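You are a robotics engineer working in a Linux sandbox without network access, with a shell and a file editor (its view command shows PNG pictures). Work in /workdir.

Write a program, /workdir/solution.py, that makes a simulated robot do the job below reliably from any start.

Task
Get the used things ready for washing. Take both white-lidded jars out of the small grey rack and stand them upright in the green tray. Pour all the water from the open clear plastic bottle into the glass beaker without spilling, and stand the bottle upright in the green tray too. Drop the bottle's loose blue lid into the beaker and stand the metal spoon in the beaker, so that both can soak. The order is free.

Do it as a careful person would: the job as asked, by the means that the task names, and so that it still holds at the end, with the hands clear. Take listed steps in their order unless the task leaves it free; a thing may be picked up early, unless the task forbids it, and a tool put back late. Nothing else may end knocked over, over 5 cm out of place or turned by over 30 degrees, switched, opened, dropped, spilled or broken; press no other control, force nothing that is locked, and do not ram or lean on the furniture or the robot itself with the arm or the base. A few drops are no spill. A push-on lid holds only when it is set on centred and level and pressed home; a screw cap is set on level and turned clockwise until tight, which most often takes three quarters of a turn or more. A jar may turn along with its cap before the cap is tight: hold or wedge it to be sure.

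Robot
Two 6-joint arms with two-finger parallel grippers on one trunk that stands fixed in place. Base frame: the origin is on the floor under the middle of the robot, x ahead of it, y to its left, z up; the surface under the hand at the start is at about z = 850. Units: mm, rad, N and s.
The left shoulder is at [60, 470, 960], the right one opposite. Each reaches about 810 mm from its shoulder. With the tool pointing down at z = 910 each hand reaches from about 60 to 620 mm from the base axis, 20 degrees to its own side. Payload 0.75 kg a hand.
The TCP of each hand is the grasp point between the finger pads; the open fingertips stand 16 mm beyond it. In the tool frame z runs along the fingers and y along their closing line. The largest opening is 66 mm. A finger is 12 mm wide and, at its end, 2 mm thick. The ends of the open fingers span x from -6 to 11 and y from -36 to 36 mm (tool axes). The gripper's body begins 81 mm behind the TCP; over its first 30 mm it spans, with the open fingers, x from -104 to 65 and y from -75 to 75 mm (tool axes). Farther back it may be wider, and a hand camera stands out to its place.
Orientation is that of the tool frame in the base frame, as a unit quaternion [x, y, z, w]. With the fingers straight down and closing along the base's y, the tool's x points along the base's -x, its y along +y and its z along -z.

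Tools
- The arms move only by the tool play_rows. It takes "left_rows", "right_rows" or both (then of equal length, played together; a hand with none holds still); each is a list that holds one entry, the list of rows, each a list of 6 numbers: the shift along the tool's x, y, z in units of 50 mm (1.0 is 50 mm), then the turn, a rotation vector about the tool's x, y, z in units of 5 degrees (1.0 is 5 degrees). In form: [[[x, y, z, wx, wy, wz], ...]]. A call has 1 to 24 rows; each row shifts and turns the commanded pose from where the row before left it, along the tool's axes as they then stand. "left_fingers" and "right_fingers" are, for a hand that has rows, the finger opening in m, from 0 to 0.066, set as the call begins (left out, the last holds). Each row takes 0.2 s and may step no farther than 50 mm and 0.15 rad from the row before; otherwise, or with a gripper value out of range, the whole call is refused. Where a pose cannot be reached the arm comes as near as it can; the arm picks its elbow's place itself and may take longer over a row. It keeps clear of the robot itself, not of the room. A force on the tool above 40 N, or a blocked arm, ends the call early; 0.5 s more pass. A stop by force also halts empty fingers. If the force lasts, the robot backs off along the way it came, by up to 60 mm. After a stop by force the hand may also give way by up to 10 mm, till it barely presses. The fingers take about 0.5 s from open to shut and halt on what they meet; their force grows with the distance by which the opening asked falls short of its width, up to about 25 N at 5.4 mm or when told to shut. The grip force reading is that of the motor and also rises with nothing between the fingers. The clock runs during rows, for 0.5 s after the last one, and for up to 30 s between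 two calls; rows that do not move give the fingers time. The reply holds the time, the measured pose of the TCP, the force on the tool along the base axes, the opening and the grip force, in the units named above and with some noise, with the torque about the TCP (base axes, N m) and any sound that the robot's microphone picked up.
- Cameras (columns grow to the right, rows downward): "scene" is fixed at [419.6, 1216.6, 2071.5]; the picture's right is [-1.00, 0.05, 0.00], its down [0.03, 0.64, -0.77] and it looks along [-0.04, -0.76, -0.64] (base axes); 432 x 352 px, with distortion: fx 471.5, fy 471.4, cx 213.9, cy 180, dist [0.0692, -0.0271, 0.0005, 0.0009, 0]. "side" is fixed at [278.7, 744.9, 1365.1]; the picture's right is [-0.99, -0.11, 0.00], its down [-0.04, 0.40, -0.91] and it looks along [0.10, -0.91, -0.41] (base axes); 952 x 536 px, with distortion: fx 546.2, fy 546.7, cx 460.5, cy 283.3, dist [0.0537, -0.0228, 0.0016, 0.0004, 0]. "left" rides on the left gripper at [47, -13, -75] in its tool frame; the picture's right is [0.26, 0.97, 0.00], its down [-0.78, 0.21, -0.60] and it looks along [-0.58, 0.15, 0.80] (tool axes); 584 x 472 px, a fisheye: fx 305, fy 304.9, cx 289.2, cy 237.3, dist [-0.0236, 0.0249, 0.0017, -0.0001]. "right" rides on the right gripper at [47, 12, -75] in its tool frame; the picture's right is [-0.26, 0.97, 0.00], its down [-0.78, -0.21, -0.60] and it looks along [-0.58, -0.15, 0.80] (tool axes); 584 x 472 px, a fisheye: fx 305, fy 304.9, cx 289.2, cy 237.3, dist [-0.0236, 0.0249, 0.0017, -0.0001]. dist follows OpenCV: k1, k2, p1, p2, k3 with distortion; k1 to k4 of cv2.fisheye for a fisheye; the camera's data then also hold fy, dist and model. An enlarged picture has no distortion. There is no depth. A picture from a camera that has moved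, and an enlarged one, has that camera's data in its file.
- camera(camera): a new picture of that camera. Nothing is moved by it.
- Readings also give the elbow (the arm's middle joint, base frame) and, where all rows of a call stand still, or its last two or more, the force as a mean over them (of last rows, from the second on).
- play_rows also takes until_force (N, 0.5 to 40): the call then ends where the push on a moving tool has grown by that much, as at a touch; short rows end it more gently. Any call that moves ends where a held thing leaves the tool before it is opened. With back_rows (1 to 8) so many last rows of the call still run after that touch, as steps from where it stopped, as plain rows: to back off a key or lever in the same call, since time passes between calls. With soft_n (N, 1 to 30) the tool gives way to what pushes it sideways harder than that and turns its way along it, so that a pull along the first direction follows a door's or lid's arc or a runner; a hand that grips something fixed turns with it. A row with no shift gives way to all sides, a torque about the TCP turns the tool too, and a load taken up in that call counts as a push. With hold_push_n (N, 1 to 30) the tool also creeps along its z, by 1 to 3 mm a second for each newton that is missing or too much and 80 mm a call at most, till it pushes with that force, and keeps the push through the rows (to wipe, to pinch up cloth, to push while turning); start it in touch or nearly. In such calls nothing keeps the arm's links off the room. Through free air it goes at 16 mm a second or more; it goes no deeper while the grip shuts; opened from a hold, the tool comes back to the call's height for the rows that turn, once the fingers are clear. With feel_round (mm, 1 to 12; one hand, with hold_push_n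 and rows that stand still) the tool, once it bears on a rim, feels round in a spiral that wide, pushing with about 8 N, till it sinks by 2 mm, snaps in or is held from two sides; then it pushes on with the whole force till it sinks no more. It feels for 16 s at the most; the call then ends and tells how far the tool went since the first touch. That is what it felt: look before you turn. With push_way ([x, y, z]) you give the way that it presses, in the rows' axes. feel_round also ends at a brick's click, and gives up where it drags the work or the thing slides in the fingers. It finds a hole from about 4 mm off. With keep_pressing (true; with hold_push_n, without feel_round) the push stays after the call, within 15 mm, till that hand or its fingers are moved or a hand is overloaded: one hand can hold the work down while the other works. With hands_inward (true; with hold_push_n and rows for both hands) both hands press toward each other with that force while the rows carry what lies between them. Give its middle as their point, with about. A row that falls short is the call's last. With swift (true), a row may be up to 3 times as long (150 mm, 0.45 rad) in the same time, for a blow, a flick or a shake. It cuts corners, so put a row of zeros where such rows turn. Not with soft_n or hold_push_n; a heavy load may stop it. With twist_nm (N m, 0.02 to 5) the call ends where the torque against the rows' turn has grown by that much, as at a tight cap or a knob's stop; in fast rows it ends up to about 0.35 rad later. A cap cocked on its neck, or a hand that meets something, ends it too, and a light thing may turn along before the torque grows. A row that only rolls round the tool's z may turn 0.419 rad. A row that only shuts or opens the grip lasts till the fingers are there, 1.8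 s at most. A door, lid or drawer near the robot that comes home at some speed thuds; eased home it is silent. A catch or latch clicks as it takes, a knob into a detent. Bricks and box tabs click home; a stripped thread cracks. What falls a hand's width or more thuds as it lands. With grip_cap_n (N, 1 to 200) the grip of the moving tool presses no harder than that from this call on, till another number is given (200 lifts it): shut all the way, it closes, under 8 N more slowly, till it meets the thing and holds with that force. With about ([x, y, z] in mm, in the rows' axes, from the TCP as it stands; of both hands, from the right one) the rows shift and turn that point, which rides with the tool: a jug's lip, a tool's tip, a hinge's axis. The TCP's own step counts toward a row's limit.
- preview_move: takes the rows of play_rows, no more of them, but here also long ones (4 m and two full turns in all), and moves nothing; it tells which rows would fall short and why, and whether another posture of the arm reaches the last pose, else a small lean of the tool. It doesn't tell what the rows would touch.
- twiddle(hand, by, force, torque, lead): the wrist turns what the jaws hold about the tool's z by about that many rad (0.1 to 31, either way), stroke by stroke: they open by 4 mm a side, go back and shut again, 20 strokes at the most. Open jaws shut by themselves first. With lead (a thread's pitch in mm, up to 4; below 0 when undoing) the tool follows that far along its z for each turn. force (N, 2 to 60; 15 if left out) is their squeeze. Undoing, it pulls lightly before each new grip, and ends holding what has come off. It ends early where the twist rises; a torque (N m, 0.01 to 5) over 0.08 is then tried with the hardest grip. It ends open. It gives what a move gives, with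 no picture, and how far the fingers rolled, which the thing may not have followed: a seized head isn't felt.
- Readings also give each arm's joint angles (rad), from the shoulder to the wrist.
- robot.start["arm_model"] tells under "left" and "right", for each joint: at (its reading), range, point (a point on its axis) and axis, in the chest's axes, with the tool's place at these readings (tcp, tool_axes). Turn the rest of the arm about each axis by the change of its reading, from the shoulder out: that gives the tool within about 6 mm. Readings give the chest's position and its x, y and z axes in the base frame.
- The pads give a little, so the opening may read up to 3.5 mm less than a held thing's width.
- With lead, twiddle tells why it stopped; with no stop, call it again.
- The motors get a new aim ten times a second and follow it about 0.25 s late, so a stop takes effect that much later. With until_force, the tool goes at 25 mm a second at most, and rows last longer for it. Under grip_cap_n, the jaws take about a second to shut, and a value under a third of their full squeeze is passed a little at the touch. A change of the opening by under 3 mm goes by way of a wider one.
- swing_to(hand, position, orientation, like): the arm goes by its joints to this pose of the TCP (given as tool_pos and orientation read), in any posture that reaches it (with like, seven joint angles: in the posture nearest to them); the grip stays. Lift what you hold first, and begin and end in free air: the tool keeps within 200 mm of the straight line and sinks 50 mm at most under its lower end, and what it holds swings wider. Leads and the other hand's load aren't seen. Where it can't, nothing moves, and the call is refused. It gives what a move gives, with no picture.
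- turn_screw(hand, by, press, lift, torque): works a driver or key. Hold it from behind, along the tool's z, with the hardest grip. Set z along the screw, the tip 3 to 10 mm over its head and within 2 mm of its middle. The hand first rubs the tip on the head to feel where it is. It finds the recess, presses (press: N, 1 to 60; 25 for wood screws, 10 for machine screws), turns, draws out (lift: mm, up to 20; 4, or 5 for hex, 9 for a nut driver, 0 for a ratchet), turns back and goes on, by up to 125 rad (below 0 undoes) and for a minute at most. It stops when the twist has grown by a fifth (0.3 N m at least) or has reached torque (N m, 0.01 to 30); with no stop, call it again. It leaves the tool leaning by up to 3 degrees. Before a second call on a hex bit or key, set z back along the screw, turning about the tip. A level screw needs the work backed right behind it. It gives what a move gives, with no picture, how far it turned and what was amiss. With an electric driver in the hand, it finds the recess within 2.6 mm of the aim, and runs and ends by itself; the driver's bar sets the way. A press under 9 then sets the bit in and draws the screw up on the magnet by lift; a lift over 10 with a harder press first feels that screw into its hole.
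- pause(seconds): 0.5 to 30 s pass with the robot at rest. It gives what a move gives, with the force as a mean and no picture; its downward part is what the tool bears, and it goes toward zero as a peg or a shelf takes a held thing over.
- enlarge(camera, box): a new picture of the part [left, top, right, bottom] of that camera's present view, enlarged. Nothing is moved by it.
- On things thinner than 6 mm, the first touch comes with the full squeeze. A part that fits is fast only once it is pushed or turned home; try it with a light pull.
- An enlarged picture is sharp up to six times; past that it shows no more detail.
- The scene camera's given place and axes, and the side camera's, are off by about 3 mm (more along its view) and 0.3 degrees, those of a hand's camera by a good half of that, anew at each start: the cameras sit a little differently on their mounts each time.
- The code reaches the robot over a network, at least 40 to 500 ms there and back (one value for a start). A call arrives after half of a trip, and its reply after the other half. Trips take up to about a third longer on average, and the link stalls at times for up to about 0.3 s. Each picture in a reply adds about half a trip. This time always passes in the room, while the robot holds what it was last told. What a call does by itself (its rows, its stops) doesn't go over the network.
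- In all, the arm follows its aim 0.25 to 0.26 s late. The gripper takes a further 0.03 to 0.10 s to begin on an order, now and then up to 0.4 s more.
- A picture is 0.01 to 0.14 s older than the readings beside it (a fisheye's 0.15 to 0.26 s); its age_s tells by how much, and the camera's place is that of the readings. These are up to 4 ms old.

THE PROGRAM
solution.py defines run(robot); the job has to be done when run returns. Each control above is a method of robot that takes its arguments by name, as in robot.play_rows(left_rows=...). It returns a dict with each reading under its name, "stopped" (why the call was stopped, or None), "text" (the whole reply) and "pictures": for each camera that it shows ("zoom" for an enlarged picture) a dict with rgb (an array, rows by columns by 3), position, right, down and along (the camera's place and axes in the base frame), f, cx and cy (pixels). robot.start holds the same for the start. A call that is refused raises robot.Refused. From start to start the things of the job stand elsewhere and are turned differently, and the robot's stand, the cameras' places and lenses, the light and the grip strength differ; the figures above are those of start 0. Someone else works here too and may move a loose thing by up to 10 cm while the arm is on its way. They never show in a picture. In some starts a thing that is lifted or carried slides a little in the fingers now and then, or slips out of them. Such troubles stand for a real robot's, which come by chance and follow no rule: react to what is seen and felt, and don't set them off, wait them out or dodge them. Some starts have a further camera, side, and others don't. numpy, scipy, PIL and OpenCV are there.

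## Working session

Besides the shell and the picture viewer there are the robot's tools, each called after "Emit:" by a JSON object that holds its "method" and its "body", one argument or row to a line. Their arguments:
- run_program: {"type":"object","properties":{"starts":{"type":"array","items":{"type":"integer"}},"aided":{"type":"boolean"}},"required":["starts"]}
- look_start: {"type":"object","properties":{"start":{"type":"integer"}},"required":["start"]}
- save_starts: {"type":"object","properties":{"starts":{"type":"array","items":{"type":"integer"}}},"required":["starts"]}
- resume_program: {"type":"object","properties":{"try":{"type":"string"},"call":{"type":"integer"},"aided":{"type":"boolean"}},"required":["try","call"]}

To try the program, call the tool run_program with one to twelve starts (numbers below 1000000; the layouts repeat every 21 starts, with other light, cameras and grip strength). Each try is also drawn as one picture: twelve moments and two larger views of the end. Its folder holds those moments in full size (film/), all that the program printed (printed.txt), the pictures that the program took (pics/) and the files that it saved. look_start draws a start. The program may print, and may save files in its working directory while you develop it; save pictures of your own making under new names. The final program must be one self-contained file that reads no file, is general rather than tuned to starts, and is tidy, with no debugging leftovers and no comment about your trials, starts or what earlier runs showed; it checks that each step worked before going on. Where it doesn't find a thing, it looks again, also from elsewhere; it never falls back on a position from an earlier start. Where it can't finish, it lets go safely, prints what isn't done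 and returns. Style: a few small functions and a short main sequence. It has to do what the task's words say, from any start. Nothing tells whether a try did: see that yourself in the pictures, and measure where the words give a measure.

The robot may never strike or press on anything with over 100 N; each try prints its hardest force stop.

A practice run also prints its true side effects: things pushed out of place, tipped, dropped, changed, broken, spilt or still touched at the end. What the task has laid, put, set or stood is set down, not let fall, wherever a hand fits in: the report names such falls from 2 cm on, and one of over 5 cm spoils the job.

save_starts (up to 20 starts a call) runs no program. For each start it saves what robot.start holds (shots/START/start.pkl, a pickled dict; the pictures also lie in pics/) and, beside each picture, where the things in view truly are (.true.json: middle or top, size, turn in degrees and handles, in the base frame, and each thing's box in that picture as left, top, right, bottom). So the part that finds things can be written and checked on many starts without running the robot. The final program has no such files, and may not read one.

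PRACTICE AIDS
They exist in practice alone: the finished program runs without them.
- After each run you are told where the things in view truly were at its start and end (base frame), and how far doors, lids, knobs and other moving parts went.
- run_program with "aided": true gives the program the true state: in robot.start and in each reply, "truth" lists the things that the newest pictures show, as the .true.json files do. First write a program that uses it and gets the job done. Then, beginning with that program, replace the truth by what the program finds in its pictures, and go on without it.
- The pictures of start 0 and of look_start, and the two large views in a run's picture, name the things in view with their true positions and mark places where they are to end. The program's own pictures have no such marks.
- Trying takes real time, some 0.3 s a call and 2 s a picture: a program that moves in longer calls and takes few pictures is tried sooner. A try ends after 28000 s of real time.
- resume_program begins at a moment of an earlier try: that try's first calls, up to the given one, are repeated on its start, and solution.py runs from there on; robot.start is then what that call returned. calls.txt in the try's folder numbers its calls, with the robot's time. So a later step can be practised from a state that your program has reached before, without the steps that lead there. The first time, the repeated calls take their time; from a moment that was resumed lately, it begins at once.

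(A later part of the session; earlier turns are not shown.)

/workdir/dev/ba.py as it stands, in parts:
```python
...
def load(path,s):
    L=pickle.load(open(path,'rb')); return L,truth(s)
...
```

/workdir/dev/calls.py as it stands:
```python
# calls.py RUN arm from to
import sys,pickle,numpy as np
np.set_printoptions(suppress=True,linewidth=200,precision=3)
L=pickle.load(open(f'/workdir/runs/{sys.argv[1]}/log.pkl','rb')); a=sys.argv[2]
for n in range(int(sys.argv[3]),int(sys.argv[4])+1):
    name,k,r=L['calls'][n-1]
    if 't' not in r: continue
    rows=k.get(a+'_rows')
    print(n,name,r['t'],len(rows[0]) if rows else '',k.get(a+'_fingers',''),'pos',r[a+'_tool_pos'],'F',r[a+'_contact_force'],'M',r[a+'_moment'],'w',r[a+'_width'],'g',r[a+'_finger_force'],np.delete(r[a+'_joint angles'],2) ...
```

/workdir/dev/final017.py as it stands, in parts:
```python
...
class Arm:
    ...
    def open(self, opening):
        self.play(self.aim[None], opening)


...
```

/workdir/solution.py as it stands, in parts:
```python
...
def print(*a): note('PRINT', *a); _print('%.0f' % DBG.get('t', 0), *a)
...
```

View /workdir/dev/out.png

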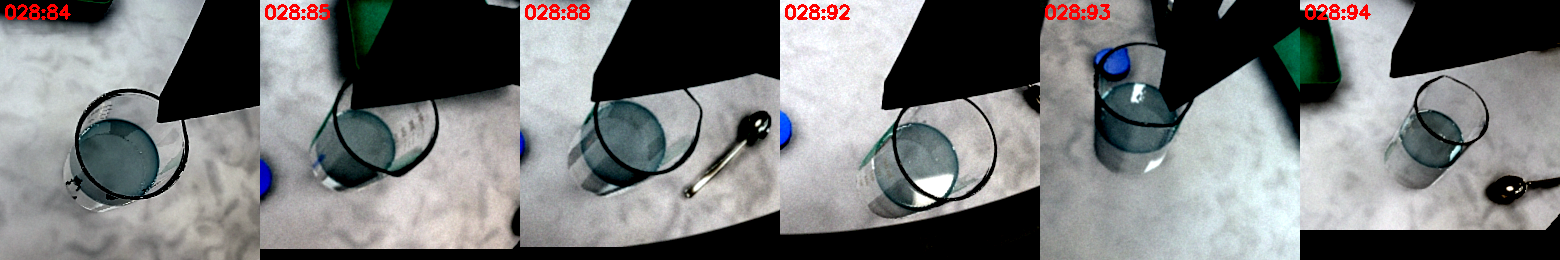

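```bash
cd /workdir/dev && cp final017.py ../solution.py; grep -v -e '   see ' -e '   errors' /workdir/runs/028_start85/trace.txt | sed -n '/plan bottle/,/PRINT/p' | head -30 | cut -c1-260; python3 calls.py 028_start85 right 28 36; python3 - <<'E'
import pickle,numpy as np
L=pickle.load(open('/workdir/runs/028_start85/log.pkl','rb'))
for n in (31,32,33,34):
    name,k,r=L['calls'][n-1]; print(n,[(t['centre'],t['tilt']) for t in r['truth'] if t['name']=='rinse water bottle'])
    if n==33: print(r['text']); print(np.round(k['right_rows'][0],2)[:24])
E
```

```text
 11.8 plan bottle right cost 7.6 pitch 40 h 42 flip 1
 47.2 look right call 19 [ 299.2  -58.7 1032.7] held None
 53.2 look right call 22 [ 260.8 -119.6  997.8] held None
 58.3 look right call 25 [ 318.5  -87.4 1062.3] held None
 59.4 plan bottle right cost 7.2 pitch 40 h 42 flip 1
 65.0 look right call 28 [ 532.4 -292.6  948.3] held None
 70.3 reach bottle call 30 at [ 539.  -225.5  892. ] miss [-0.2  0.7  0.1] rot 0.3 w 66.0 F [-14.4, -4.0, 3.5] q [ 0.2  0.6  1.5  1.1  1.  -1.9]
 71.8   TRUE moved call 31 rinse water bottle [ 538. -228.  897.] -> [ 542. -228.  897.] tilt 0
 71.8 grasp bottle call 31 at [ 539.  -225.5  892. ] miss [ 0.6  1.  -0.4] rot 0.2 w 49.3 F [-16.7, -2.8, 2.7] q [ 0.2  0.6  1.5  1.1  1.  -1.9]
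 73.7      in hand bottle call 32 [ 0.2 -3.6 -0.8] tilt off 0 w 49.3 z 938.0
 76.5 STOP call 33 play_rows stopped in row 11 (right hand): the held thing left the tool; the commanded pose is now the measured one
 76.5   TRUE moved call 33 rinse water bottle [ 541. -232.  938.] -> [ 493. -271.  876.] tilt 90
 76.5      in hand bottle call 33 [160.6  -5.1 -57. ] tilt off 90 w 0.0 z 876.0
 76.5 PRINT Trouble: the bottle slipped out of the fingers
29 play_rows 67.9 4  pos [538.7, -301.0, 954.4] F [16.4, 1.7, -4.4] M [-0.28, -0.25, -0.28] w 66.0 g 0.0 [ 0.026  0.464  1.534  0.991  1.206 -1.845] 
30 play_rows 70.3 9 0.066 pos [546.1, -231.4, 897.1] F [-14.4, -4.0, 3.5] M [0.01, 0.26, 0.34] w 66.0 g 0.1 [ 0.175  0.595  1.515  1.07   1.031 -1.873] 
31 play_rows 71.8 1 0.0 pos [547.5, -230.8, 897.6] F [-16.7, -2.8, 2.7] M [-0.1, -0.01, -0.03] w 49.3 g 24.9 [ 0.175  0.599  1.51   1.07   1.033 -1.871] 
32 play_rows 73.7 7  pos [545.8, -234.4, 938.9] F [-1.4, 1.2, -9.7] M [0.01, -0.25, -0.38] w 49.3 g 25.0 [ 0.169  0.532  1.47   1.005  1.101 -1.756] 
33 play_rows 76.5 15  pos [507.4, -127.6, 962.0] F [10.7, 5.6, 0.4] M [0.14, -0.17, -0.37] w 0.0 g 17.6 [ 0.403  0.496  1.449  1.002  0.976 -1.585] stopped in row 11 (right hand): the held thing left the tool; the commanded pose is now the measured one
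34 play_rows 77.3   pos [507.5, -128.8, 961.7] F [10.7, 5.8, -1.2] M [0.03, -0.2, -0.37] w 0.0 g 17.9 [ 0.401  0.496  1.452  1.     0.977 -1.585] 
35 play_rows 78.5 1 0.066 pos [506.8, -129.1, 960.8] F [6.7, 4.0, -1.0] M [0.06, -0.22, -0.3] w 65.7 g 0.0 [ 0.401  0.496  1.454  1.     0.977 -1.585] 
36 play_rows 80.8 9  pos [495.7, -133.9, 1067.6] F [11.3, 6.2, -1.0] M [-0.06, -0.09, -0.16] w 65.7 g 0.0 [ 0.4    0.293  1.461  1.004  0.979 -1.592] 
31 [([542.0, -228.0, 897.0], 0)]
32 [([541.0, -232.0, 938.0], 1)]
33 [([493.0, -271.0, 876.0], 90)]
t: 76.5
left_tool_pos: [74.6, 815.7, 1144.6]
left_orientation: [0.71, -0.705, 0.003, 0.003]
left_contact_force: [-0.5, -1.5, -3.3]
left_moment: [0.25, 0.01, 0.0]
left_width: 66.0
left_finger_force: 0.0
left_joint angles: [-1.529, 0.0, 0.0, 1.285, 0.0, 1.866, 0.049]
left_elbow: [63.0, 530.1, 1259.9]
right_tool_pos: [507.4, -127.6, 962.0]
right_orientation: [-0.608, 0.663, 0.299, 0.317]
right_contact_force: [10.7, 5.6, 0.4]
right_moment: [0.14, -0.17, -0.37]
right_width: 0.0
right_finger_force: 17.6
right_joint angles: [0.403, 0.496, 0.0, 1.449, 1.002, 0.976, -1.585]
right_elbow: [239.2, -393.0, 1196.1]
right joints allow a turn about the tool's z of: [4.538, -1.396]
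chest position: [0.1, -0.1, 960.0]
chest axes: [[1.0, 0.0001, 0.0], [-0.0001, 1.0, 0.0], [0.0, 0.0, 1.0]]
stopped in row 11 (right hand): the held thing left the tool; the commanded pose is now the measured one
[[-0.06  0.01 -0.06 -0.03  0.05  0.01]
 [-0.19  0.01 -0.15 -0.01  0.   -0.01]
 [-0.17  0.21  0.26 -0.1  -0.05  0.12]
 [-0.2   0.17  0.25 -0.06 -0.02 -0.02]
 [-0.21  0.16  0.25 -0.06 -0.02 -0.03]
 [-0.21  0.16  0.25 -0.06 -0.02 -0.03]
 [-0.21  0.16  0.25 -0.06 -0.02 -0.03]
 [-0.18  0.09  0.31 -0.06 -0.02 -0.03]
 [-0.08  0.15  0.35 -0.15  0.06  0.09]
 [-0.06  0.15  0.35 -0.14  0.14  0.02]
 [-0.21  0.15  0.26 -0.05 -0.01 -0.04]
 [-0.16  0.13  0.25 -0.05 -0.01 -0.03]
 [ 0.28  0.05  0.19 -0.08  0.02  0.09]
 [ 0.1  -0.    0.07  0.01  0.    0.01]
 [ 0.    0.    0.   -0.   -0.    0.  ]]
34 [([492.0, -271.0, 876.0], 90)]
```

```bash
cd /workdir; cmp solution.py dev/final017.py && echo same; wc solution.py; ls runs | tail -30; ls dev; diff dev/p7_job.py dev/old17/p7_job.py
```

```text
same
 1291  7568 60695 solution.py
016_start91
016_start96
017_start96
018_start96
019_start96
020_start96
021_start83
021_start84
021_start85
021_start86
021_start87
021_start88
021_start89
021_start90
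021_start92
021_start93
021_start94
021_start95
022_start88
023_start88
024_start88
025_start85
026_start85
027_start85
028_start84
028_start85
028_start88
028_start92
028_start93
028_start94
a.txt
after.py
ard.pkl
ard.py
ard2.py
arm0.py
b.txt
b0.txt
b5.txt
ba.py
ba0.pkl
ba0.png
ba5.pkl
ba5.png
bexp.sh
build.sh
calib_body.py
calls.py
cases.pkl
cmd.py
collect.py
debug.py
ed.py
ends.py
ends0.png
ends1.png
errfit.py
ev.pkl
exp_tail.py
final016.py
final017.py
geo.py
held.py
kin.py
look1.py
looks.py
mem.py
mkp2.py
mkprobe.py
moves.py
o1.png
old
old12
old15
old16
old17
out.png
p1_geo.py
p2_view.py
p3_things.py
p4_arm.py
p5_map.py
p6_moves.py
p7_job.py
pl.sh
probe2.py
probe_tail.py
pud.py
pud2.py
pz.py
r15.py
replay.py
replay0.py
s1.out
s1.txt
s2.out
s2.txt
sfit.py
shape_body.py
shapes.py
sheet.py
shots.py
sight.pkl
sight.py
spoons.pkl
st.py
stress.py
stress.sh
stress.txt
surv.pkl
surv.py
sv2.py
sv3.py
t1.py
t10.py
t11.py
t12.py
t13.py
t14.py
t15.py
t16.py
t17.py
t18.py
t19.py
t2.py
t20.py
t3.py
t4.py
t5.py
t6.py
t7.py
t8.py
t9.py
tr.sh
truth.py
tv.py
348,350c348,350
<     go(arm, path[TILTS < 50], 0.7)
<     trace('pour', bottle, arm, path[6])
<     go(arm, path[TILTS > 50], 0.8)
---
>     go(arm, path[TILTS < 65], 0.7)
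>     trace('pour', bottle, arm, path[8])
>     go(arm, path[TILTS > 65], 0.6)
```

```bash
cd /workdir; cat dev/old17/p7_job.py
```

```text
# ------------------------------------------------------------------------------ pick and place

def gripped_at(point, pitches, tips=False, rolls=(0,)):
    """Poses of a hand that has the point between its pads, or its fingertips down at it."""
    return [shift(np.add(point, 7 * np.cos(pitch) * tips * Z)) @ attitude(0, pitch, roll) @ shift(-16 * tips * Z)
            for pitch, roll in grid(pitches, rolls) * DEG]


GRIPS = {JAR: gripped_at((0, 0, 46), (28, 40, 52, 66, 80)),
         BOTTLE: gripped_at((0, 0, 42), (25, 32, 40)) + gripped_at((0, 0, 52), [20]),
         LID: gripped_at((0, 0, 0), (90, 75, 60), tips=True),
         SPOON: [grip for x, pitch in ((-15, 45), (-16, 56), (-20, 67), (-26, 78), (-30, 90))
                 for grip in gripped_at((x, 0, -2), [pitch], tips=True, rolls=(0, 180))]}
GRIPS[EMPTY_BOTTLE] = GRIPS[BOTTLE]
HAND_OVER = 12.0        # what it costs to pass a thing on by way of the bench
HOPELESS = 60.0         # what it costs if there is no way at all


def nearest_arm(world, point):
    return min(world.arms, key=lambda arm: length(arm.shoulder - point))


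def locate(world, thing):
    """Find the thing if its place is not known: with the scene camera, then with the hands."""
    if world.holder(thing):
        return
    if thing.pose is None:
        take_over(world, None)
        world.survey()
    for point in grid((370, 560), (190, 10, -170, -350), [BENCH]):
        if thing.pose is None:
            arm = nearest_arm(world, point)
            prepare(world, arm)
            look_at(world, arm, point, 70 * DEG)
            world.seek(thing, world.view, point, 130, 4)
    if thing.pose is None:
        raise Failed(f"the {thing.name} is not to be seen")


def confirm(world, arm, thing, pitch=62 * DEG):
    """See with this hand where the thing is now, or else find it afresh."""
    locate(world, thing)
    if thing not in look_at(world, arm, origin(thing.pose) + thing.kind.middle, pitch, [thing]):
        thing.doubt()
        locate(world, thing)


def plan_take(world, arm, grip, thing, onward=None):
    """The arm's best approach for the grip. The spoon turns as askew fingers shut."""
    if arm.held or world.holder(thing):
        return Move(arm, cost=0 if arm.held is thing and arm.grip is grip else np.inf)
    poses, cost = spun(thing.pose), 0
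    if thing.kind is SPOON:
        skews = np.array([0, -12, 12]) * DEG
        poses, cost = thing.pose @ shift(-22 * X) @ turn(Z, skews) @ shift(22 * X), 12 * np.abs(skews)
    return choose(world, arm, approaches(poses, grip), OPEN, [thing], cost, onward)


def ways_to_take(world, thing):
    """Each arm's best approach for each grip, with that grip; the best come first."""
    ways = [(plan_take(world, arm, grip, thing), grip) for arm in world.arms for grip in GRIPS[thing.kind]]
    return sorted(ways, key=lambda way: way[0].cost)


def plan_pick(world, thing, later):
    """The approach and the grip that cost least, together with the move that is to follow."""
    least, best = np.inf, None
    for move, grip in ways_to_take(world, thing):
        onward = later(move.arm, grip) if move.cost < least else move
        if move.cost + onward.cost < least:
            move = plan_take(world, move.arm, grip, thing, onward)
        if move.cost + onward.cost < least:
            least, best = move.cost + onward.cost, (move, grip)
    if not best:
        if thing.pose is not None:
            thing.doubt()
        raise Failed(f"there is no way to take the {thing.name}")
    trace('plan', thing, least, *best)
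    return best


def between_fingers(arm, thing):
    """Whether the thing is still in place. Only for the spoon does the grip's width not tell."""
    return thing.kind is not SPOON or (search(arm.picture(), SPOON_CLOSE_UP, thing.pose, 6, swivel=8 * DEG)[1]
                                       > SPOON_CLOSE_UP.enough)


def grasp(thing, move, grip):
    """Make the approach, shut the fingers on the thing and lift it."""
    arm, path = move.arm, move.path()
    go(arm, path[:4], 0.5, 36 if thing.kind is SPOON else min(2 * thing.kind.size[1] + 24, OPEN))
    trace('reach', thing, arm, path[3])
    if thing.kind in (LID, SPOON):
        arm.relax()
    else:
        arm.settle(path[3])
    if between_fingers(arm, thing):
        arm.open(0)
    trace('grasp', thing, arm, path[3])
    thing.pose = None
    if not holds(arm, thing):
        arm.open(OPEN)
        go(arm, path[2::-1], 0.5)
        raise Failed(f"the fingers missed the {thing.name}")
    arm.held, arm.grip = thing, grip
    go(arm, path[4:], 0.4)


def take(world, thing, move, grip):
    """Take the thing up, if it is seen in its place from close by."""
    planned = thing.pose
    take_over(world, move.arm)
    travel(world, move.arm, move.path()[0])
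    if thing not in world.look(move.arm):
        confirm(world, move.arm, thing, 80 * DEG)
    if thing.moved(planned) < 12:
        move.poses = thing.pose @ inverse(planned) @ move.poses
        travel(world, move.arm, move.path()[0])
        grasp(thing, move, grip)


def pick(world, thing, target, later):
    """Take the thing with the arm that suits it best, after a look at where it is to go; returns that arm."""
    ready = []
    for _ in range(7):
        locate(world, thing)
        move, grip = plan_pick(world, thing, later)
        if move.arm in ready:
            take(world, thing, move, grip)
        else:
            prepare(world, move.arm)
            confirm(world, move.arm, target)
            ready.append(move.arm)
        if world.holder(thing):
            return move.arm
    raise Failed(f"the {thing.name} is not where it is seen from afar")


def carry(world, arm, target, plan):
    """Bring what the hand holds to the start of the planned move; plan again if the target has moved."""
    for tries in range(4):
        move, planned = plan(arm, arm.grip), target.pose
        travel(world, arm, move.path()[0])
        world.look(arm)
        if not tries and world.glance(target) > 10:
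            confirm(world, arm, target)
        elif target.moved(planned) < 7:
            return move
    raise Failed(f"the {target.name} does not stay in place")


def release(move):
    """Lower what the hand holds by the move, let go of it and draw back."""
    arm, path = move.arm, move.path()
    go(arm, path[:3], 0.33)
    kind = arm.held.kind
    if kind in (LID, SPOON):
        arm.settle(path[2])
    else:
        arm.relax()
    trace({'lid': 'drop', 'spoon': 'dip'}.get(arm.held.name, 'stand'), arm.held, arm, path[2])
    arm.held = None
    arm.open(min(arm.width + (11 if kind is LID else 18), OPEN))
    go(arm, path[3:], 0.45)
    arm.open(OPEN)


def plan_stand(world, arm, grip, thing, spots, cost=0.0):
    """The best way to stand the thing on one of the spots, pressing it down a little."""
    cost = cost + crowding(world.gaps(spots[:, None] + thing.kind.hull, 8, thing, world.tray)[:, 1:])
    free = cost < np.inf
    if not free.any():
        return Move(arm)
    moves = deliveries(spun(shift(spots[free] - 4 * Z)), grip)
    return choose(world, arm, moves, 2 * thing.kind.size[1] + 14, [thing], np.repeat(cost[free], len(HEADINGS)))


def plan_bench(world, arm):
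    """The best way to stand what the arm holds on the open bench, in good reach of the other arm."""
    spots = grid(np.arange(330, 540, 35), np.arange(-280, 290, 35), [BENCH])
    if world.tray.pose is not None:
        spots = spots[world.tray.margin(spots) < -60]
    cost = np.abs(length(spots - arm.shoulder * [1, -1, 1]) - 520) / 40
    return plan_stand(world, arm, arm.grip, arm.held, spots, cost)


def stand(world, move):
    """Set what the hand holds down by the move, and see that it stands."""
    arm, thing = move.arm, move.arm.held
    release(move)
    world.put(thing, shift(4 * Z) @ move.poses[2] @ inverse(arm.grip), 4)
    if thing not in world.look(arm):
        confirm(world, arm, thing, 80 * DEG)


def put_aside(world, arm):
    """Set down on the bench what the hand still holds."""
    if arm.held:
        move = plan_bench(world, arm)
        travel(world, arm, move.path()[0])
        stand(world, move)


# -------------------------------------------------------------------------------------- tray

def tray_spots(world, thing, count):
    long, wide = TRAY.size[:2] - TRAY.wall - thing.kind.size[0] - 14
    return placed(world.tray.pose, grid(np.linspace(-long, long, 2 * count - 1), np.linspace(-wide, wide, count), [4]))


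def allot(world, first):
    """The spot, in the tray's frame, where the first thing leaves the best room for those that follow."""
    things = [first] + [jar for jar in world.standing(first) if jar.kind is JAR and not jar.done]
    ways = {thing: ways_to_take(world, thing) for thing in things}

    @lru_cache(None)
    def cost(*places):
        """What it costs to bring the last thing to its spot, with the earlier ones on theirs."""
        *earlier, (thing, spot) = places
        trial, least = copy(world), HOPELESS
        trial.things = world.things + [Thing(other.name, other.kind, shift(at), slack=4) for other, at in earlier]
        for move, grip in ways[thing]:
            fetch = min(move.cost, HAND_OVER)
            if fetch < least:
                least = min(least, fetch + plan_stand(trial, move.arm, grip, thing, np.array([spot])).cost)
        return least

    least, best = np.inf, None
    choices = product(*[[(thing, tuple(spot)) for spot in tray_spots(world, thing, 3)] for thing in things])
    for places in sorted(choices, key=lambda places: sum(map(cost, places))):
        costs = list(map(cost, places))
        for count in range(1, len(places)):
            if sum(costs) < least - 1:
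                costs[count] = cost(*places[:count + 1])
        if sum(costs) < least - 1:
            least, best = sum(costs), places[0][1]
    trace('allot', least, cost.cache_info().currsize)
    return origin(inverse(world.tray.pose) @ shift(best))


def plan_tray(world, arm, grip, thing, spot):
    """The best way to stand the thing in the tray, near its allotted spot."""
    spots = tray_spots(world, thing, 5)
    return plan_stand(world, arm, grip, thing, spots, length(spots - placed(world.tray.pose, spot[None])) / 4)


def in_tray(world, thing):
    locate(world, world.tray)
    locate(world, thing)
    thing.done = not world.holder(thing) and world.tray.margin(origin(thing.pose)) > thing.kind.size[0]
    return thing.done


def stand_in_tray(world, thing):
    """Stand the thing in the tray; the other arm takes it over from the bench if that one reaches better."""
    def direct(arm, grip):
        move = plan_tray(world, arm, grip, thing, spot)
        return move if move.cost < patience else Move(arm, cost=patience)

    def plan(arm, grip):
        move = direct(arm, grip)
        trace('tray', move.cost, spot)
        return plan_bench(world, arm) if move.poses is None else move

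    for patience in (HAND_OVER, 3 * HAND_OVER, 100):
        if in_tray(world, thing):
            return
        spot = allot(world, thing)
        stand(world, carry(world, pick(world, thing, world.tray, direct), world.tray, plan))
    if not in_tray(world, thing):
        raise Failed(f"no arm gets the {thing.name} to the tray")


def check_in_tray(world, thing):
    """See that the thing still stands in the tray, and stand it there again if not."""
    take_over(world, None)
    if thing.done and not world.glance(thing) < 10:
        thing.done = False
        confirm(world, nearest_arm(world, origin(thing.pose)), thing, 80 * DEG)
        stand_in_tray(world, thing)


# ------------------------------------------------------------------------------------ beaker

LIP = np.array([16.3, 0, 94])
TILTS = np.linspace(0, 135, 19)
# Where the lip is at each tilt, from the middle of the beaker's mouth: the bottle starts low, beside the beaker.
LIP_PATH = (np.outer(np.interp(TILTS, (0, 30, 45, 60), (-85, -55, -32, -10)), X)
            + np.outer(np.interp(TILTS, (0, 45, 60, 75, 90, 110), (44, 56, 50, 35, 26, 21)), Z))


def check_beaker(world, arm, what, test):
    """Look into the beaker till the test, given the views and the beaker's pose, finds what should be in it."""
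    views = []
    for pitch in (80, 60, 95, 68):
        confirm(world, arm, world.beaker, pitch * DEG)
        views.append(world.view)
        if test(views, world.beaker.pose):
            return
    raise Failed(f"the {what} is not seen in the beaker")


def water_risen(views, beaker):
    surface = fit(views[-1:], WATER, lambda values: beaker @ shift(values + 42 * Z), (1, 1, 26), 2.0)[0]
    trace('  water', surface[2, 3] - BENCH)
    return surface[2, 3] > BENCH + 40


def lid_afloat(views, beaker):
    score = fit(views[-1:], LID, lambda values: beaker @ shift(values + 26 * Z), (14, 14, 24), 3.0)[1]
    trace('  lid', score)
    return score > 0.25


def handle_on_rim(views, beaker):
    """It takes two views to tell a handle that leans on the rim from one that lies behind the beaker."""
    def leaning(values):
        rim = beaker @ turn(Z, values[:, 0] / 30) @ shift(np.outer(28 + values[:, 1], X) + 94 * Z)
        return rim @ turn((values[:, 2:] / 50 + [0, 0.5]) @ [X, Y])

    trace('  handle', len(views) > 1 and fit(views[-2:], HANDLE, leaning, (95, 6, 14, 14), 4.0)[1])
    return len(views) > 1 and fit(views[-2:], HANDLE, leaning, (95, 6, 14, 14), 4.0)[1] > HANDLE.enough


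def plan_pour(world, arm, grip):
    """The best way to tip the bottle over the beaker, from a place to which it is not carried far."""
    way, spin = grid(HEADINGS, np.array([-90, -75, -60, -45, 45, 60, 75, 90]) * DEG).T[..., None]
    lips = shift(LIP_PATH + BEAKER.size[2] * Z) @ turn(Y, TILTS * DEG) @ shift(-LIP)
    moves = world.beaker.pose @ turn(Z, way) @ lips @ turn(Z, spin) @ grip
    here = arm.pose() if arm.held else world.bottle.pose
    return choose(world, arm, moves, 51, [world.bottle], length(origin(moves[:, 0] - here)) / 50)


def pour(world, bottle):
    """Empty the bottle into the beaker, in one go so that no water runs down its side."""
    def later(arm, grip):
        move = plan_pour(world, arm, grip)
        move.cost += min(plan_tray(world, arm, grip, bottle, spot).cost, HAND_OVER)
        return move

    for thing in (world.tray, world.beaker, bottle):
        locate(world, thing)
    spot = allot(world, bottle)
    arm = pick(world, bottle, world.beaker, later)
    path = carry(world, arm, world.beaker, partial(plan_pour, world)).path()
    go(arm, path[TILTS < 65], 0.7)
    trace('pour', bottle, arm, path[8])
    go(arm, path[TILTS > 65], 0.6)
    world.robot.pause(seconds=3)
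    trace('pour', bottle, arm, path[18])
    go(arm, path[::-1], 0.8)
    bottle.kind = EMPTY_BOTTLE
    check_beaker(world, arm, "poured water", water_risen)


def plan_drop(world, arm, grip):
    """The best way to hold the lid just over the beaker's mouth."""
    moves = deliveries(spun(shift((BEAKER.size[2] + 10) * Z) @ world.beaker.pose), grip)
    return choose(world, arm, moves, 54, [world.lid])


def plan_dip(world, arm, grip):
    """The best way to lower the spoon, bowl first, to the bottom of the beaker, and to draw back from it."""
    heading, lean = grid(HEADINGS, np.array([-10, 0, 10]) * DEG).T
    spoons = world.beaker.pose @ shift(63 * Z) @ turn(Z, heading) @ turn(Y, np.pi / 2 + lean) @ shift([-25, 0, -7])
    down = spoons[:, None] @ shift(np.outer([-110, -55, 0], X)) @ grip
    moves = np.concatenate([down, down[:, -1:] @ shift(np.outer([-35, -70], Z))], 1)
    return choose(world, arm, moves, 24, [world.spoon], 3 * np.abs(lean))


def put_in_beaker(world, thing, plan):
    locate(world, world.beaker)
    arm = pick(world, thing, world.beaker, partial(plan, world))
    release(carry(world, arm, world.beaker, partial(plan, world)))
    return arm


def drop_in_beaker(world, lid):
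    check_beaker(world, put_in_beaker(world, lid, plan_drop), "lid", lid_afloat)
    lid.done = True


def stand_in_beaker(world, spoon):
    locate(world, spoon)
    world.beaker.kind = BEAKER
    arm = put_in_beaker(world, spoon, plan_dip)
    world.beaker.kind = BEAKER_WITH_SPOON
    check_beaker(world, arm, "spoon", handle_on_rim)
    spoon.done = True


# --------------------------------------------------------------------------------------- job

def recover(world):
    """After a mishap: forget what has left the fingers, and lift the hands off the bench."""
    for arm in world.arms:
        if not (arm.held and holds(arm, arm.held)):
            arm.held = None
            arm.open(OPEN)
        if arm.pose()[2, 3] < BENCH + 130:
            arm.follow(arm.joints[None] - [0, 0.17, 0, 0, 0, 0], 0.5)


def succeeds(world, step, thing):
    """Do a step, and try again after a mishap."""
    for _ in range(6):
        try:
            step(world, thing)
            return True
        except (Failed, world.robot.Refused) as error:
            print(f"Trouble: {error}")
            trace('trouble')
            with suppress(world.robot.Refused):
                recover(world)
    return False


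def attempt(world, task, step, thing):
    if not succeeds(world, step, thing):
        print(f"Not done: {task}")
        for arm in world.arms:
            succeeds(world, put_aside, arm)


def run(robot):
    world = Map(robot)
    trace('world', world)
    for arm in world.arms:
        arm.swing(arm.aim)
    for thing in world.things:
        attempt(world, f"find the {thing.name}", locate, thing)
    attempt(world, "pour the water into the beaker", pour, world.bottle)
    for thing in (world.bottle, *world.jars):
        attempt(world, f"stand the {thing.name} in the tray", stand_in_tray, thing)
    attempt(world, "drop the lid into the beaker", drop_in_beaker, world.lid)
    attempt(world, "stand the spoon in the beaker", stand_in_beaker, world.spoon)
    for thing in (world.bottle, *world.jars):
        attempt(world, f"keep the {thing.name} in the tray", check_in_tray, thing)
    attempt(world, "move the hands clear", take_over, None)
```

```bash
cd /workdir/runs; ls -d */ | wc -l; ls 021_start83; grep -il "left the\|leaves the\|slip" */printed.txt */calls.txt 2>/dev/null | head -40; echo; grep -h "Trouble\|Not done" 01[0-9]_*/printed.txt 021_*/printed.txt 028_*/printed.txt | sort | uniq -c | sort -rn | head -30
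```

```text
120
calls.txt
film
film.png
pics
printed.txt
solution.py
011_start14/printed.txt
011_start18/printed.txt
011_start8/printed.txt
012_start30/printed.txt
013_start30/printed.txt
015_start82/printed.txt
016_start63/printed.txt
016_start81/printed.txt
016_start96/printed.txt
018_start96/printed.txt
019_start96/printed.txt
020_start96/printed.txt
028_start85/printed.txt

     11 Trouble: the bottle is not to be seen
      5 Trouble: the fingers missed the spoon
      4 Trouble: the spoon slipped out of the fingers
      2 147 Trouble: the right arm does not get there
      1 Trouble: the bottle slipped out of the fingers
      1 Not done: stand the bottle in the tray
      1 Not done: pour the water into the beaker
      1 99 Trouble: the right arm does not get there
      1 985 Not done: stand the spoon in the beaker
      1 979 Trouble with: stand the spoon in the beaker: the spoon is not where it is seen from afar
      1 961 Trouble: the beaker is not to be seen
      1 96 Not done: pour the water into the beaker
      1 94 Trouble: the right arm does not get there
      1 92 Trouble: the right arm does not get there
      1 88 Trouble: the right arm does not get there
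      1 859 Trouble: the beaker is not to be seen
      1 84 Trouble: the right arm does not get there
      1 80 Trouble: the right arm does not get there
      1 798 Trouble with: stand the spoon in the beaker: the spoon is not where it is seen from afar
      1 77 Trouble: the right arm does not get there
      1 761 Not done: drop the lid into the beaker
      1 76 Trouble: the bottle slipped out of the fingers
      1 758 Trouble: the beaker is not to be seen
      1 74 Trouble: the bottle slipped out of the fingers
      1 73 Trouble: the right arm does not get there
      1 681 Not done: stand the spoon in the beaker
      1 677 Trouble: the spoon is not to be seen
      1 674 Not done: stand the second jar in the tray
      1 672 Not done: stand the spoon in the beaker
      1 671 Not done: stand the spoon in the beaker
```

```bash
cd /workdir; cat dev/old17/p4_arm.py; cat dev/old17/p6_moves.py
```

```text
# -------------------------------------------------------------------------------------- arms

UPPER_ARM, FOREARM, TOOL = np.array([59.6, 0.0, 300.0]), 300.0, 199.8
# By how much a joint's aim has to lead it against friction, going down and going up.
FRICTION = np.array([[-0.003, -0.030, -0.011, -0.005, -0.008, -0.005],
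                     [0.003, 0.009, 0.007, 0.005, 0.003, 0.007]])


def error_modes(side):
    """How an arm's errors (joint zeros, shift of its foot, place of its camera) come from unknowns of spread 1.

    Each arm has twelve, and both share two more, since the scene camera sees the whole bench a little shifted.
    """
    own = np.diag(np.r_[DEG * np.array([0.2, 0.15, 0.15, 3, 1.3, 2.5]), 2, 2, 0.8, 1.8, 1.8, 1.8])
    own[[0, 7, 6], [3, 3, 4]] = -0.93 * DEG, 2.55 * side, 4.9
    return np.hstack([own * (side > 0), own * (side < 0), 8 * np.eye(12)[:, 6:8]])


def block(*spans):
    return grid(*[np.linspace(low, high, int((high - low) / 26) + 2) for low, high in spans])


def fingers(opening):
    """Points on each of the two fingers, in the tool frame."""
    tip, root = grid((-6, 0, 7), (0, 2), [16]), grid((-26, 0, 26), (0, 28), [-55])
    finger = np.linspace(tip, root, 6).reshape(-1, 3) + opening / 2 * Y
    return finger, finger * [1, -1, 1]


# The rest of the hand: the fingers' rail, the motors, the camera, and the bracket across from it.
HAND = np.vstack([block((-24, 24), (-75, 75), (-102, -81)), block((-40, 20), (-25, 25), (-180, -110)),
                  block((40, 64), (-22, 22), (-102, -76)), block((-112, -62), (-21, 21), (-148, -100))])


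class Arm:
    """One arm. Joint angles are those that its motors read, poses are where the hand truly is."""

    def __init__(self, robot, name):
        model = robot.start["arm_model"][name]
        self.robot, self.name = robot, name
        self.shoulder = np.add(model["point"][1], robot.start["chest position"])
        self.mirror = np.sign(model["axis"][0][2])
        self.limits = np.delete(model["range"], 2, 0).T
        self.limits[1, 2] = 2.8            # bent further, the elbow brings the hand against the shoulder
        self.modes = error_modes(np.sign(self.shoulder[1]))
        self.errors = np.zeros(len(self.modes))
        self.extra_friction = np.zeros((2, 6))
        self.sightings = []
        self.held = self.grip = None       # what the hand holds, and the hand's pose in that thing's frame
        self.read(robot.start)
        self.aim = self.joints
        self.camera = robot.start["pictures"][name]
        self.mount = inverse(self.links(self.joints)[1]) @ camera_frame(self.camera)

    def read(self, reply):
        self.joints = np.delete(reply[f"{self.name}_joint angles"], 2)
        self.width, self.squeeze = reply[f"{self.name}_width"], reply[f"{self.name}_finger_force"]

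    def links(self, q):
        """Poses of the elbow and of the tool for an arm without errors."""
        m = self.mirror
        elbow = (shift(self.shoulder) @ turn(Z, m * q[..., 0]) @ turn(Y, q[..., 1])
                 @ shift(UPPER_ARM) @ turn(Y, q[..., 2]))
        wrist = turn(Z, m * q[..., 3]) @ turn(Y, q[..., 4]) @ turn(Z, m * q[..., 5])
        return elbow, elbow @ shift(FOREARM * Z) @ wrist @ shift(TOOL * Z)

    def pose(self, q=None, errors=None):
        q = self.joints if q is None else q
        errors = self.errors if errors is None else errors
        return shift(errors[6:9]) @ self.links(q + errors[:6])[1]

    def camera_pose(self, q, errors):
        return self.pose(q, errors) @ shift(errors[9:]) @ self.mount

    def calibrated(self):
        """Whether its camera has seen enough of the things, from two postures at least."""
        return len(self.sightings) >= 5 and len({tuple(sighting[0]) for sighting in self.sightings}) >= 2

    def cargo(self):
        return placed(inverse(self.grip), self.held.kind.hull)

    def body(self, q, opening):
        """Points on the hand and along the forearm, and how thick the arm is round them."""
        hand = np.vstack([*fingers(opening), HAND])
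        forearm = placed(self.links(q)[0], np.outer([300, 250, 200, 150], Z))
        return np.concatenate([placed(self.pose(q), hand), forearm], -2), np.r_[np.zeros(len(hand)), [45] * 4]

    def strain(self, q):
        """What each series of joint angles costs; infinite if the arm cannot go through it."""
        room = np.minimum(q - self.limits[0], self.limits[1] - q).min(-1)
        elbow, wrist = q[..., 2], np.abs(q[..., 4])
        cost = (30 * np.maximum(0.35 - room, 0) ** 2 + 35 * np.maximum(1.2 - elbow, 0) ** 3
                + 10 * np.maximum(0.6 - wrist, 0) ** 2 + 0.2 * q[..., 3] ** 2 + 0.05 * q[..., 5] ** 2)
        smooth = (np.abs(np.diff(q, axis=-2)) < 0.6).all((-1, -2))
        return np.where(((room > 0.08) & (elbow > 0.55) & (wrist > 0.2)).all(-1) & smooth, cost.max(-1), np.inf)

    def lean(self, poses):
        """By how much a bottle of water in this hand leans, at each pose of the hand."""
        if not (self.held and self.held.kind is BOTTLE):
            return np.zeros(poses.shape[:-2])
        return np.arccos(np.minimum((poses @ inverse(self.grip))[..., 2, 2], 1))

    def view(self):
        """The hand camera's last view, seen from the tool frame, without what the fingers hide."""
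        camera = self.camera
        view = View(camera, layers(camera["rgb"]))
        rows, columns = np.indices(view.clear.shape[:2])
        view.clear[np.hypot(columns - camera["cx"], rows - camera["cy"]) > 1.04 * camera["f"]] = 0
        view.frame = self.mount
        for finger in fingers(self.width - 3):
            view.hide(np.vstack([finger + X, finger[-6:] * [1, 1.2, 1.45]]))
        if self.held:
            view.hide(self.cargo())
        return view

    def picture(self):
        self.read(self.robot.pause(seconds=0.5))
        self.camera = self.robot.camera(camera=self.name)["pictures"][self.name]
        view = self.view()
        view.frame = self.camera_pose(self.joints, self.errors)
        return view

    def solve(self, pose, flip):
        """Joint angles for the pose, with the wrist bent down (flip 1) or up (-1); NaN if too far."""
        pose = shift(-self.errors[6:9]) @ pose
        wrist = origin(pose) - TOOL * pose[..., :3, 2] - self.shoulder
        upper, crank = length(UPPER_ARM), np.arctan2(UPPER_ARM[0], UPPER_ARM[2])
        cosine = (length(wrist) ** 2 - upper ** 2 - FOREARM ** 2) / (2 * upper * FOREARM)
        bend = np.arccos(np.where(np.abs(cosine) < 1, cosine, np.nan))
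        lean = (np.arctan2(length(wrist[..., :2]), wrist[..., 2])
                - np.arctan2(FOREARM * np.sin(bend), upper + FOREARM * np.cos(bend)))
        rest = turn(Y, -lean - bend) @ turn(Z, -bearing(wrist)) @ pose
        q = np.stack([self.mirror * bearing(wrist), lean - crank, bend + crank,
                      self.mirror * np.arctan2(flip * rest[..., 1, 2], flip * rest[..., 0, 2]),
                      flip * np.arccos(np.clip(rest[..., 2, 2], -1, 1)),
                      self.mirror * np.arctan2(flip * rest[..., 2, 1], -flip * rest[..., 2, 0])], -1)
        return wrap(q - self.errors[:6])

    def friction(self, q):
        """The leads for going down and up; the shoulder lifts the harder the farther the arm is out."""
        lead, forearm = FRICTION.copy(), q[1] + q[2]
        reach = 0.86 * np.sin(q[1] + 0.2) + 0.6 * np.sin(forearm) + 0.14 * np.sin(forearm + q[4] * np.cos(q[3]))
        lead[0, 1] *= max(reach, 0.3)
        return lead + self.extra_friction

    def timed(self, path, speed):
        """One set of joint angles for each row, starting and ending softly."""
        tools = self.links(path)[1]
        steps = inverse(tools[:-1]) @ tools[1:]
        rows = np.max([length(origin(steps)) / 32, length(rotation_vector(steps)) / 0.1,
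                       np.abs(np.diff(path, axis=0)).max(1) / 0.14], 0) / speed
        rows = np.r_[0, np.cumsum(rows)]
        count = int(rows[-1]) + 3
        pace = np.cumsum(np.minimum(np.minimum(np.arange(count), np.arange(count)[::-1]) + 1, 3))
        return np.stack([np.interp(pace / pace[-1] * rows[-1], rows, joint) for joint in path.T], -1)

    def play(self, aims, opening=None):
        """Command the joint angles row by row; returns why the robot stopped, if it did."""
        options = {} if opening is None else {f"{self.name}_fingers": opening / 1000}
        for first in range(0, len(aims), 24):
            part = aims[first:first + 24]
            tools = self.links(np.vstack([self.aim, part]))[1]
            steps = inverse(tools[:-1]) @ tools[1:]
            rows = np.hstack([origin(steps) / 50, rotation_vector(steps) / (5 * DEG)])
            reply = self.robot.play_rows(**{f"{self.name}_rows": [rows.tolist()]}, **options)
            self.read(reply)
            self.aim = self.joints if reply["stopped"] else part[-1]
            if reply["stopped"]:
                return reply["stopped"]
            if "out of reach" in reply["text"] or np.abs(self.aim - self.joints).max() > 0.15:
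                self.aim = self.joints
                return self.swing(self.aim) or "it fell short"
        return None

    def follow(self, path, speed=1.0, opening=None):
        """Go through the joint angles, with each joint's aim leading it by its friction."""
        start, way = self.joints, np.zeros(6, int)
        lead, last, aims = self.aim - start, start, []
        wanted = lead.copy()
        path = self.timed(np.vstack([start, path]), speed)
        for q in np.vstack([path, path[-1]]):
            moving = np.abs(q - last) > 0.002
            way = np.where(moving, np.sign(q - last), way)
            last = np.where(moving, q, last)
            down, up = self.friction(q)
            wanted = np.where(way > 0, up, np.where(way < 0, down, wanted))
            lead = lead + np.clip(wanted - lead, -0.015, 0.015)
            aims.append(q + lead)
        stopped = self.play(np.array(aims), opening)
        if not stopped:
            miss = np.clip(path[-1] - self.joints, -0.01, 0.01)
            self.extra_friction += 0.7 * miss * [way < 0, way > 0]
        return stopped

    def settle(self, q):
        """Correct what friction has left of the way to the joint angles."""
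        for _ in range(2):
            if length(origin(self.pose(q) - self.pose())) > 3:
                self.follow(q[None])

    def swing(self, q):
        """Command the joint angles outright, whereas rows only add to the last command."""
        tool = self.links(q)[1]
        reply = self.robot.swing_to(hand=self.name, position=origin(tool).tolist(), like=np.insert(q, 2, 0).tolist(),
                                    orientation=Rotation.from_matrix(tool[:3, :3]).as_quat().tolist())
        self.read(reply)
        self.aim = self.joints if reply["stopped"] else q
        return reply["stopped"]

    def relax(self):
        """Stop pressing on whatever the hand has met."""
        self.play(self.joints[None])

    def open(self, opening):
        self.play(self.aim[None], opening)


# ------------------------------------------------------------------------------------- moves

OPEN = 66.0
HEADINGS = np.arange(0, 360, 12) * DEG


class Move:
    """A series of poses of a hand, the posture in which its arm takes them, and what that costs."""

    def __init__(self, arm, poses=None, flip=1, cost=np.inf):
        self.arm, self.poses, self.flip, self.cost = arm, poses, flip, cost

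    def path(self):
        path = np.nan if self.poses is None else self.arm.solve(self.poses, self.flip)
        if np.isnan(path).any():
            raise Failed(f"the {self.arm.name} arm does not get there")
        return path


def crowding(gaps):
    """What it costs to come this near to the obstacles."""
    return np.where(gaps.min(-1) > 2, (np.maximum(25 - gaps, 0) ** 2).sum(-1) / 80, np.inf)


def apart(start, end, loaded):
    """What it costs to go between joint angles: more with a load, and if the wrist has to bend the other way."""
    return (0.15 * np.nan_to_num(length(end - start)) + 0.5 * (start[..., 4] * end[..., 4] < 0)) * (4 if loaded else 1)


def choose(world, arm, moves, opening, ignore=(), cost=0.0, onward=None):
    """The best of the moves (n x k poses of the hand) by posture, clearance, the given cost, and the next move."""
    paths = np.array([arm.solve(moves, 1), arm.solve(moves, -1)])
    strains = arm.strain(paths) + apart(arm.joints, paths[:, :, 0], arm.held)
    if onward and onward.poses is not None:
        strains += apart(paths[:, :, -1], onward.path()[0], True)
    best, flips, costs = Move(arm), strains.argmin(0), strains.min(0) + cost
    for batch in np.array_split(np.argsort(costs), len(costs) // 12 + 1):
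        batch = batch[costs[batch] < best.cost - 0.5]
        if not len(batch):
            break
        total = costs[batch] + crowding(world.gaps(*arm.body(paths[flips[batch], batch], opening), *ignore).min(1))
        if total.min() < best.cost:
            index = batch[np.argmin(total)]
            best = Move(arm, moves[index], 1 - 2 * flips[index], total.min())
    return best


def holds(arm, thing):
    width = 2 * thing.kind.size[1]
    return arm.squeeze > 5 and (1 < arm.width < 14 if thing.kind is SPOON else width - 9 < arm.width < width + 4)


def verify(arm, stopped):
    if arm.held and not holds(arm, arm.held):
        raise Failed(f"the {arm.held.name} slipped out of the fingers")
    if stopped:
        raise Failed(f"the {arm.name} arm was stopped ({stopped})")


def go(arm, path, speed=1.0, opening=None):
    """Go through the joint angles. Rows cannot take the wrist through its straight posture, a swing can."""
    straight = np.flatnonzero(np.abs(path[:-1, 4]) < 0.18)
    if len(straight):
        verify(arm, arm.follow(path[:max(straight[0], 1)], speed, opening))
        path = path[straight[-1] + 1:]
        verify(arm, arm.swing(path[0]))
    verify(arm, arm.follow(path, speed, opening))


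ACROSS, ALOFT = (np.interp(np.arange(46), (0, 4, 41, 45), shares) for shares in ((0, 0, 1, 1), (0, 1, 1, 0)))


def joint_ways(arm, goal):
    """Ways on which all joints turn evenly, with the arm raised and drawn in more or less."""
    detours = np.array([rise * np.array([0, -1, draw, 0, 0, 0])
                        for rise, draw in grid((0, 0.12, 0.25, 0.4, 0.6), (0, 0.7, 1.4))])
    return np.clip(arm.joints + np.outer(ACROSS, goal - arm.joints) + ALOFT[:, None] * detours[:, None], *arm.limits)


def straight_ways(arm, goal):
    """Ways on which the hand goes straight and turns evenly, raised and pitched down more or less."""
    start, end = arm.pose(), arm.pose(goal)
    poses = (shift(origin(start) + np.outer(ACROSS, origin(end - start)))
             @ turn(rotation_vector(end @ inverse(start)), ACROSS) @ shift(-origin(start)) @ start)
    rise, pitch = grid((0, 20, 45, 75, 110), (0, 22 * DEG)).T[..., None] * ALOFT
    ways = arm.solve(shift(rise[..., None] * Z) @ poses @ turn(Y, pitch), np.sign(goal[4]))
    return ways[(arm.strain(ways) < 6) & (length(ways[:, 0] - arm.joints) < 0.01)]


def travel(world, arm, goal):
    """Go to the joint angles by the shortest way that keeps clear of everything, and what is held upright."""
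    ways = joint_ways(arm, goal)
    if arm.held:
        ways = np.vstack([ways, straight_ways(arm, goal)])
    tools, gaps = arm.pose(ways), world.gaps(*arm.body(ways, arm.width))
    lean = arm.lean(tools).max(1)
    costs = length(np.diff(origin(tools), axis=1)).sum(1) / 200 + np.where(lean < 50 * DEG, 15 * lean ** 2, np.inf)
    if arm.held:
        gaps = np.minimum(gaps, world.gaps(placed(tools, arm.cargo()), 0))
    nearest = np.minimum(gaps[:, 0], gaps[:, -1])
    costs += crowding(gaps.min(1) + np.maximum(5 - nearest, 0))
    if costs.min() == np.inf:
        raise Failed(f"the {arm.name} arm has no clear way")
    go(arm, ways[np.argmin(costs)], 0.6 if arm.held else 1.0)


def park(world, arm):
    """Move the hand out to its own side, where it hides nothing."""
    side = np.sign(arm.shoulder[1])
    pose = shift(arm.shoulder + [15, side * 340, 190]) @ attitude(side * np.pi / 2, (50 if arm.held else 90) * DEG)
    if length(origin(arm.pose() - pose)) > 40:
        travel(world, arm, arm.solve(pose, 1))
        arm.swing(arm.aim)


def take_over(world, arm):
    for other in world.arms:
        if other is not arm:
            park(world, other)


def look_at(world, arm, point, pitch, things=()):
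    """Look at the point from about this pitch, with the things in sight; returns the things seen."""
    tilts, asides = np.arange(25, 111, 12) * DEG, np.linspace(-0.6, 0.6, 5)
    heading, tilt, aside, back = grid(HEADINGS, tilts, asides, (130, 190, 260)).T
    poses = shift(point) @ attitude(heading, tilt) @ shift(-back[:, None] * (Z - 0.25 * X + np.outer(aside, Y)))
    view = arm.view()
    hidden = sum(1 - view.shown(thing.kind, inverse(poses) @ thing.pose) for thing in things)
    cost = ((tilt - pitch) / 0.2) ** 2 + np.abs(back - 190) / 100 + np.abs(aside) + 8 * hidden
    move = choose(world, arm, poses[:, None], arm.width, cost=np.where(arm.lean(poses) < 32 * DEG, cost, np.inf))
    if move.cost == np.inf:
        return []
    take_over(world, arm)
    travel(world, arm, move.path()[0])
    return world.look(arm)


def prepare(world, arm):
    """Calibrate the arm by looking at the things nearest to it, steeply and slantwise."""
    things = sorted(world.standing(), key=lambda thing: length(origin(thing.pose) - arm.shoulder))
    for group, pitch in ((things[:4], 85), (things[1:6], 55), (things[:3], 65), (things[2:], 75)):
        if group and not arm.calibrated():
            look_at(world, arm, np.mean([origin(thing.pose) for thing in group], 0), pitch * DEG, group)


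def approaches(poses, grip):
    """For each pose of a thing: the hand faces its middle, comes along its fingers to the grip, and lifts it."""
    hands = (poses @ grip)[:, None]
    facing = poses[:, None] @ shift(-grip[0, 3] * X) @ grip @ shift(-90 * Z)
    return np.concatenate([facing, hands @ shift(np.outer([-60, -30, 0], Z)), shift(np.outer([20, 45], Z)) @ hands], 1)


def deliveries(poses, grip):
    """For each pose of a thing: the hand lowers it there in two steps, and draws back along its fingers."""
    return approaches(poses, grip)[:, ::-1]


def spun(poses):
    """Each pose of a round thing at every heading."""
    return (shift(origin(poses)).reshape(-1, 1, 4, 4) @ turn(Z, HEADINGS)).reshape(-1, 4, 4)
```

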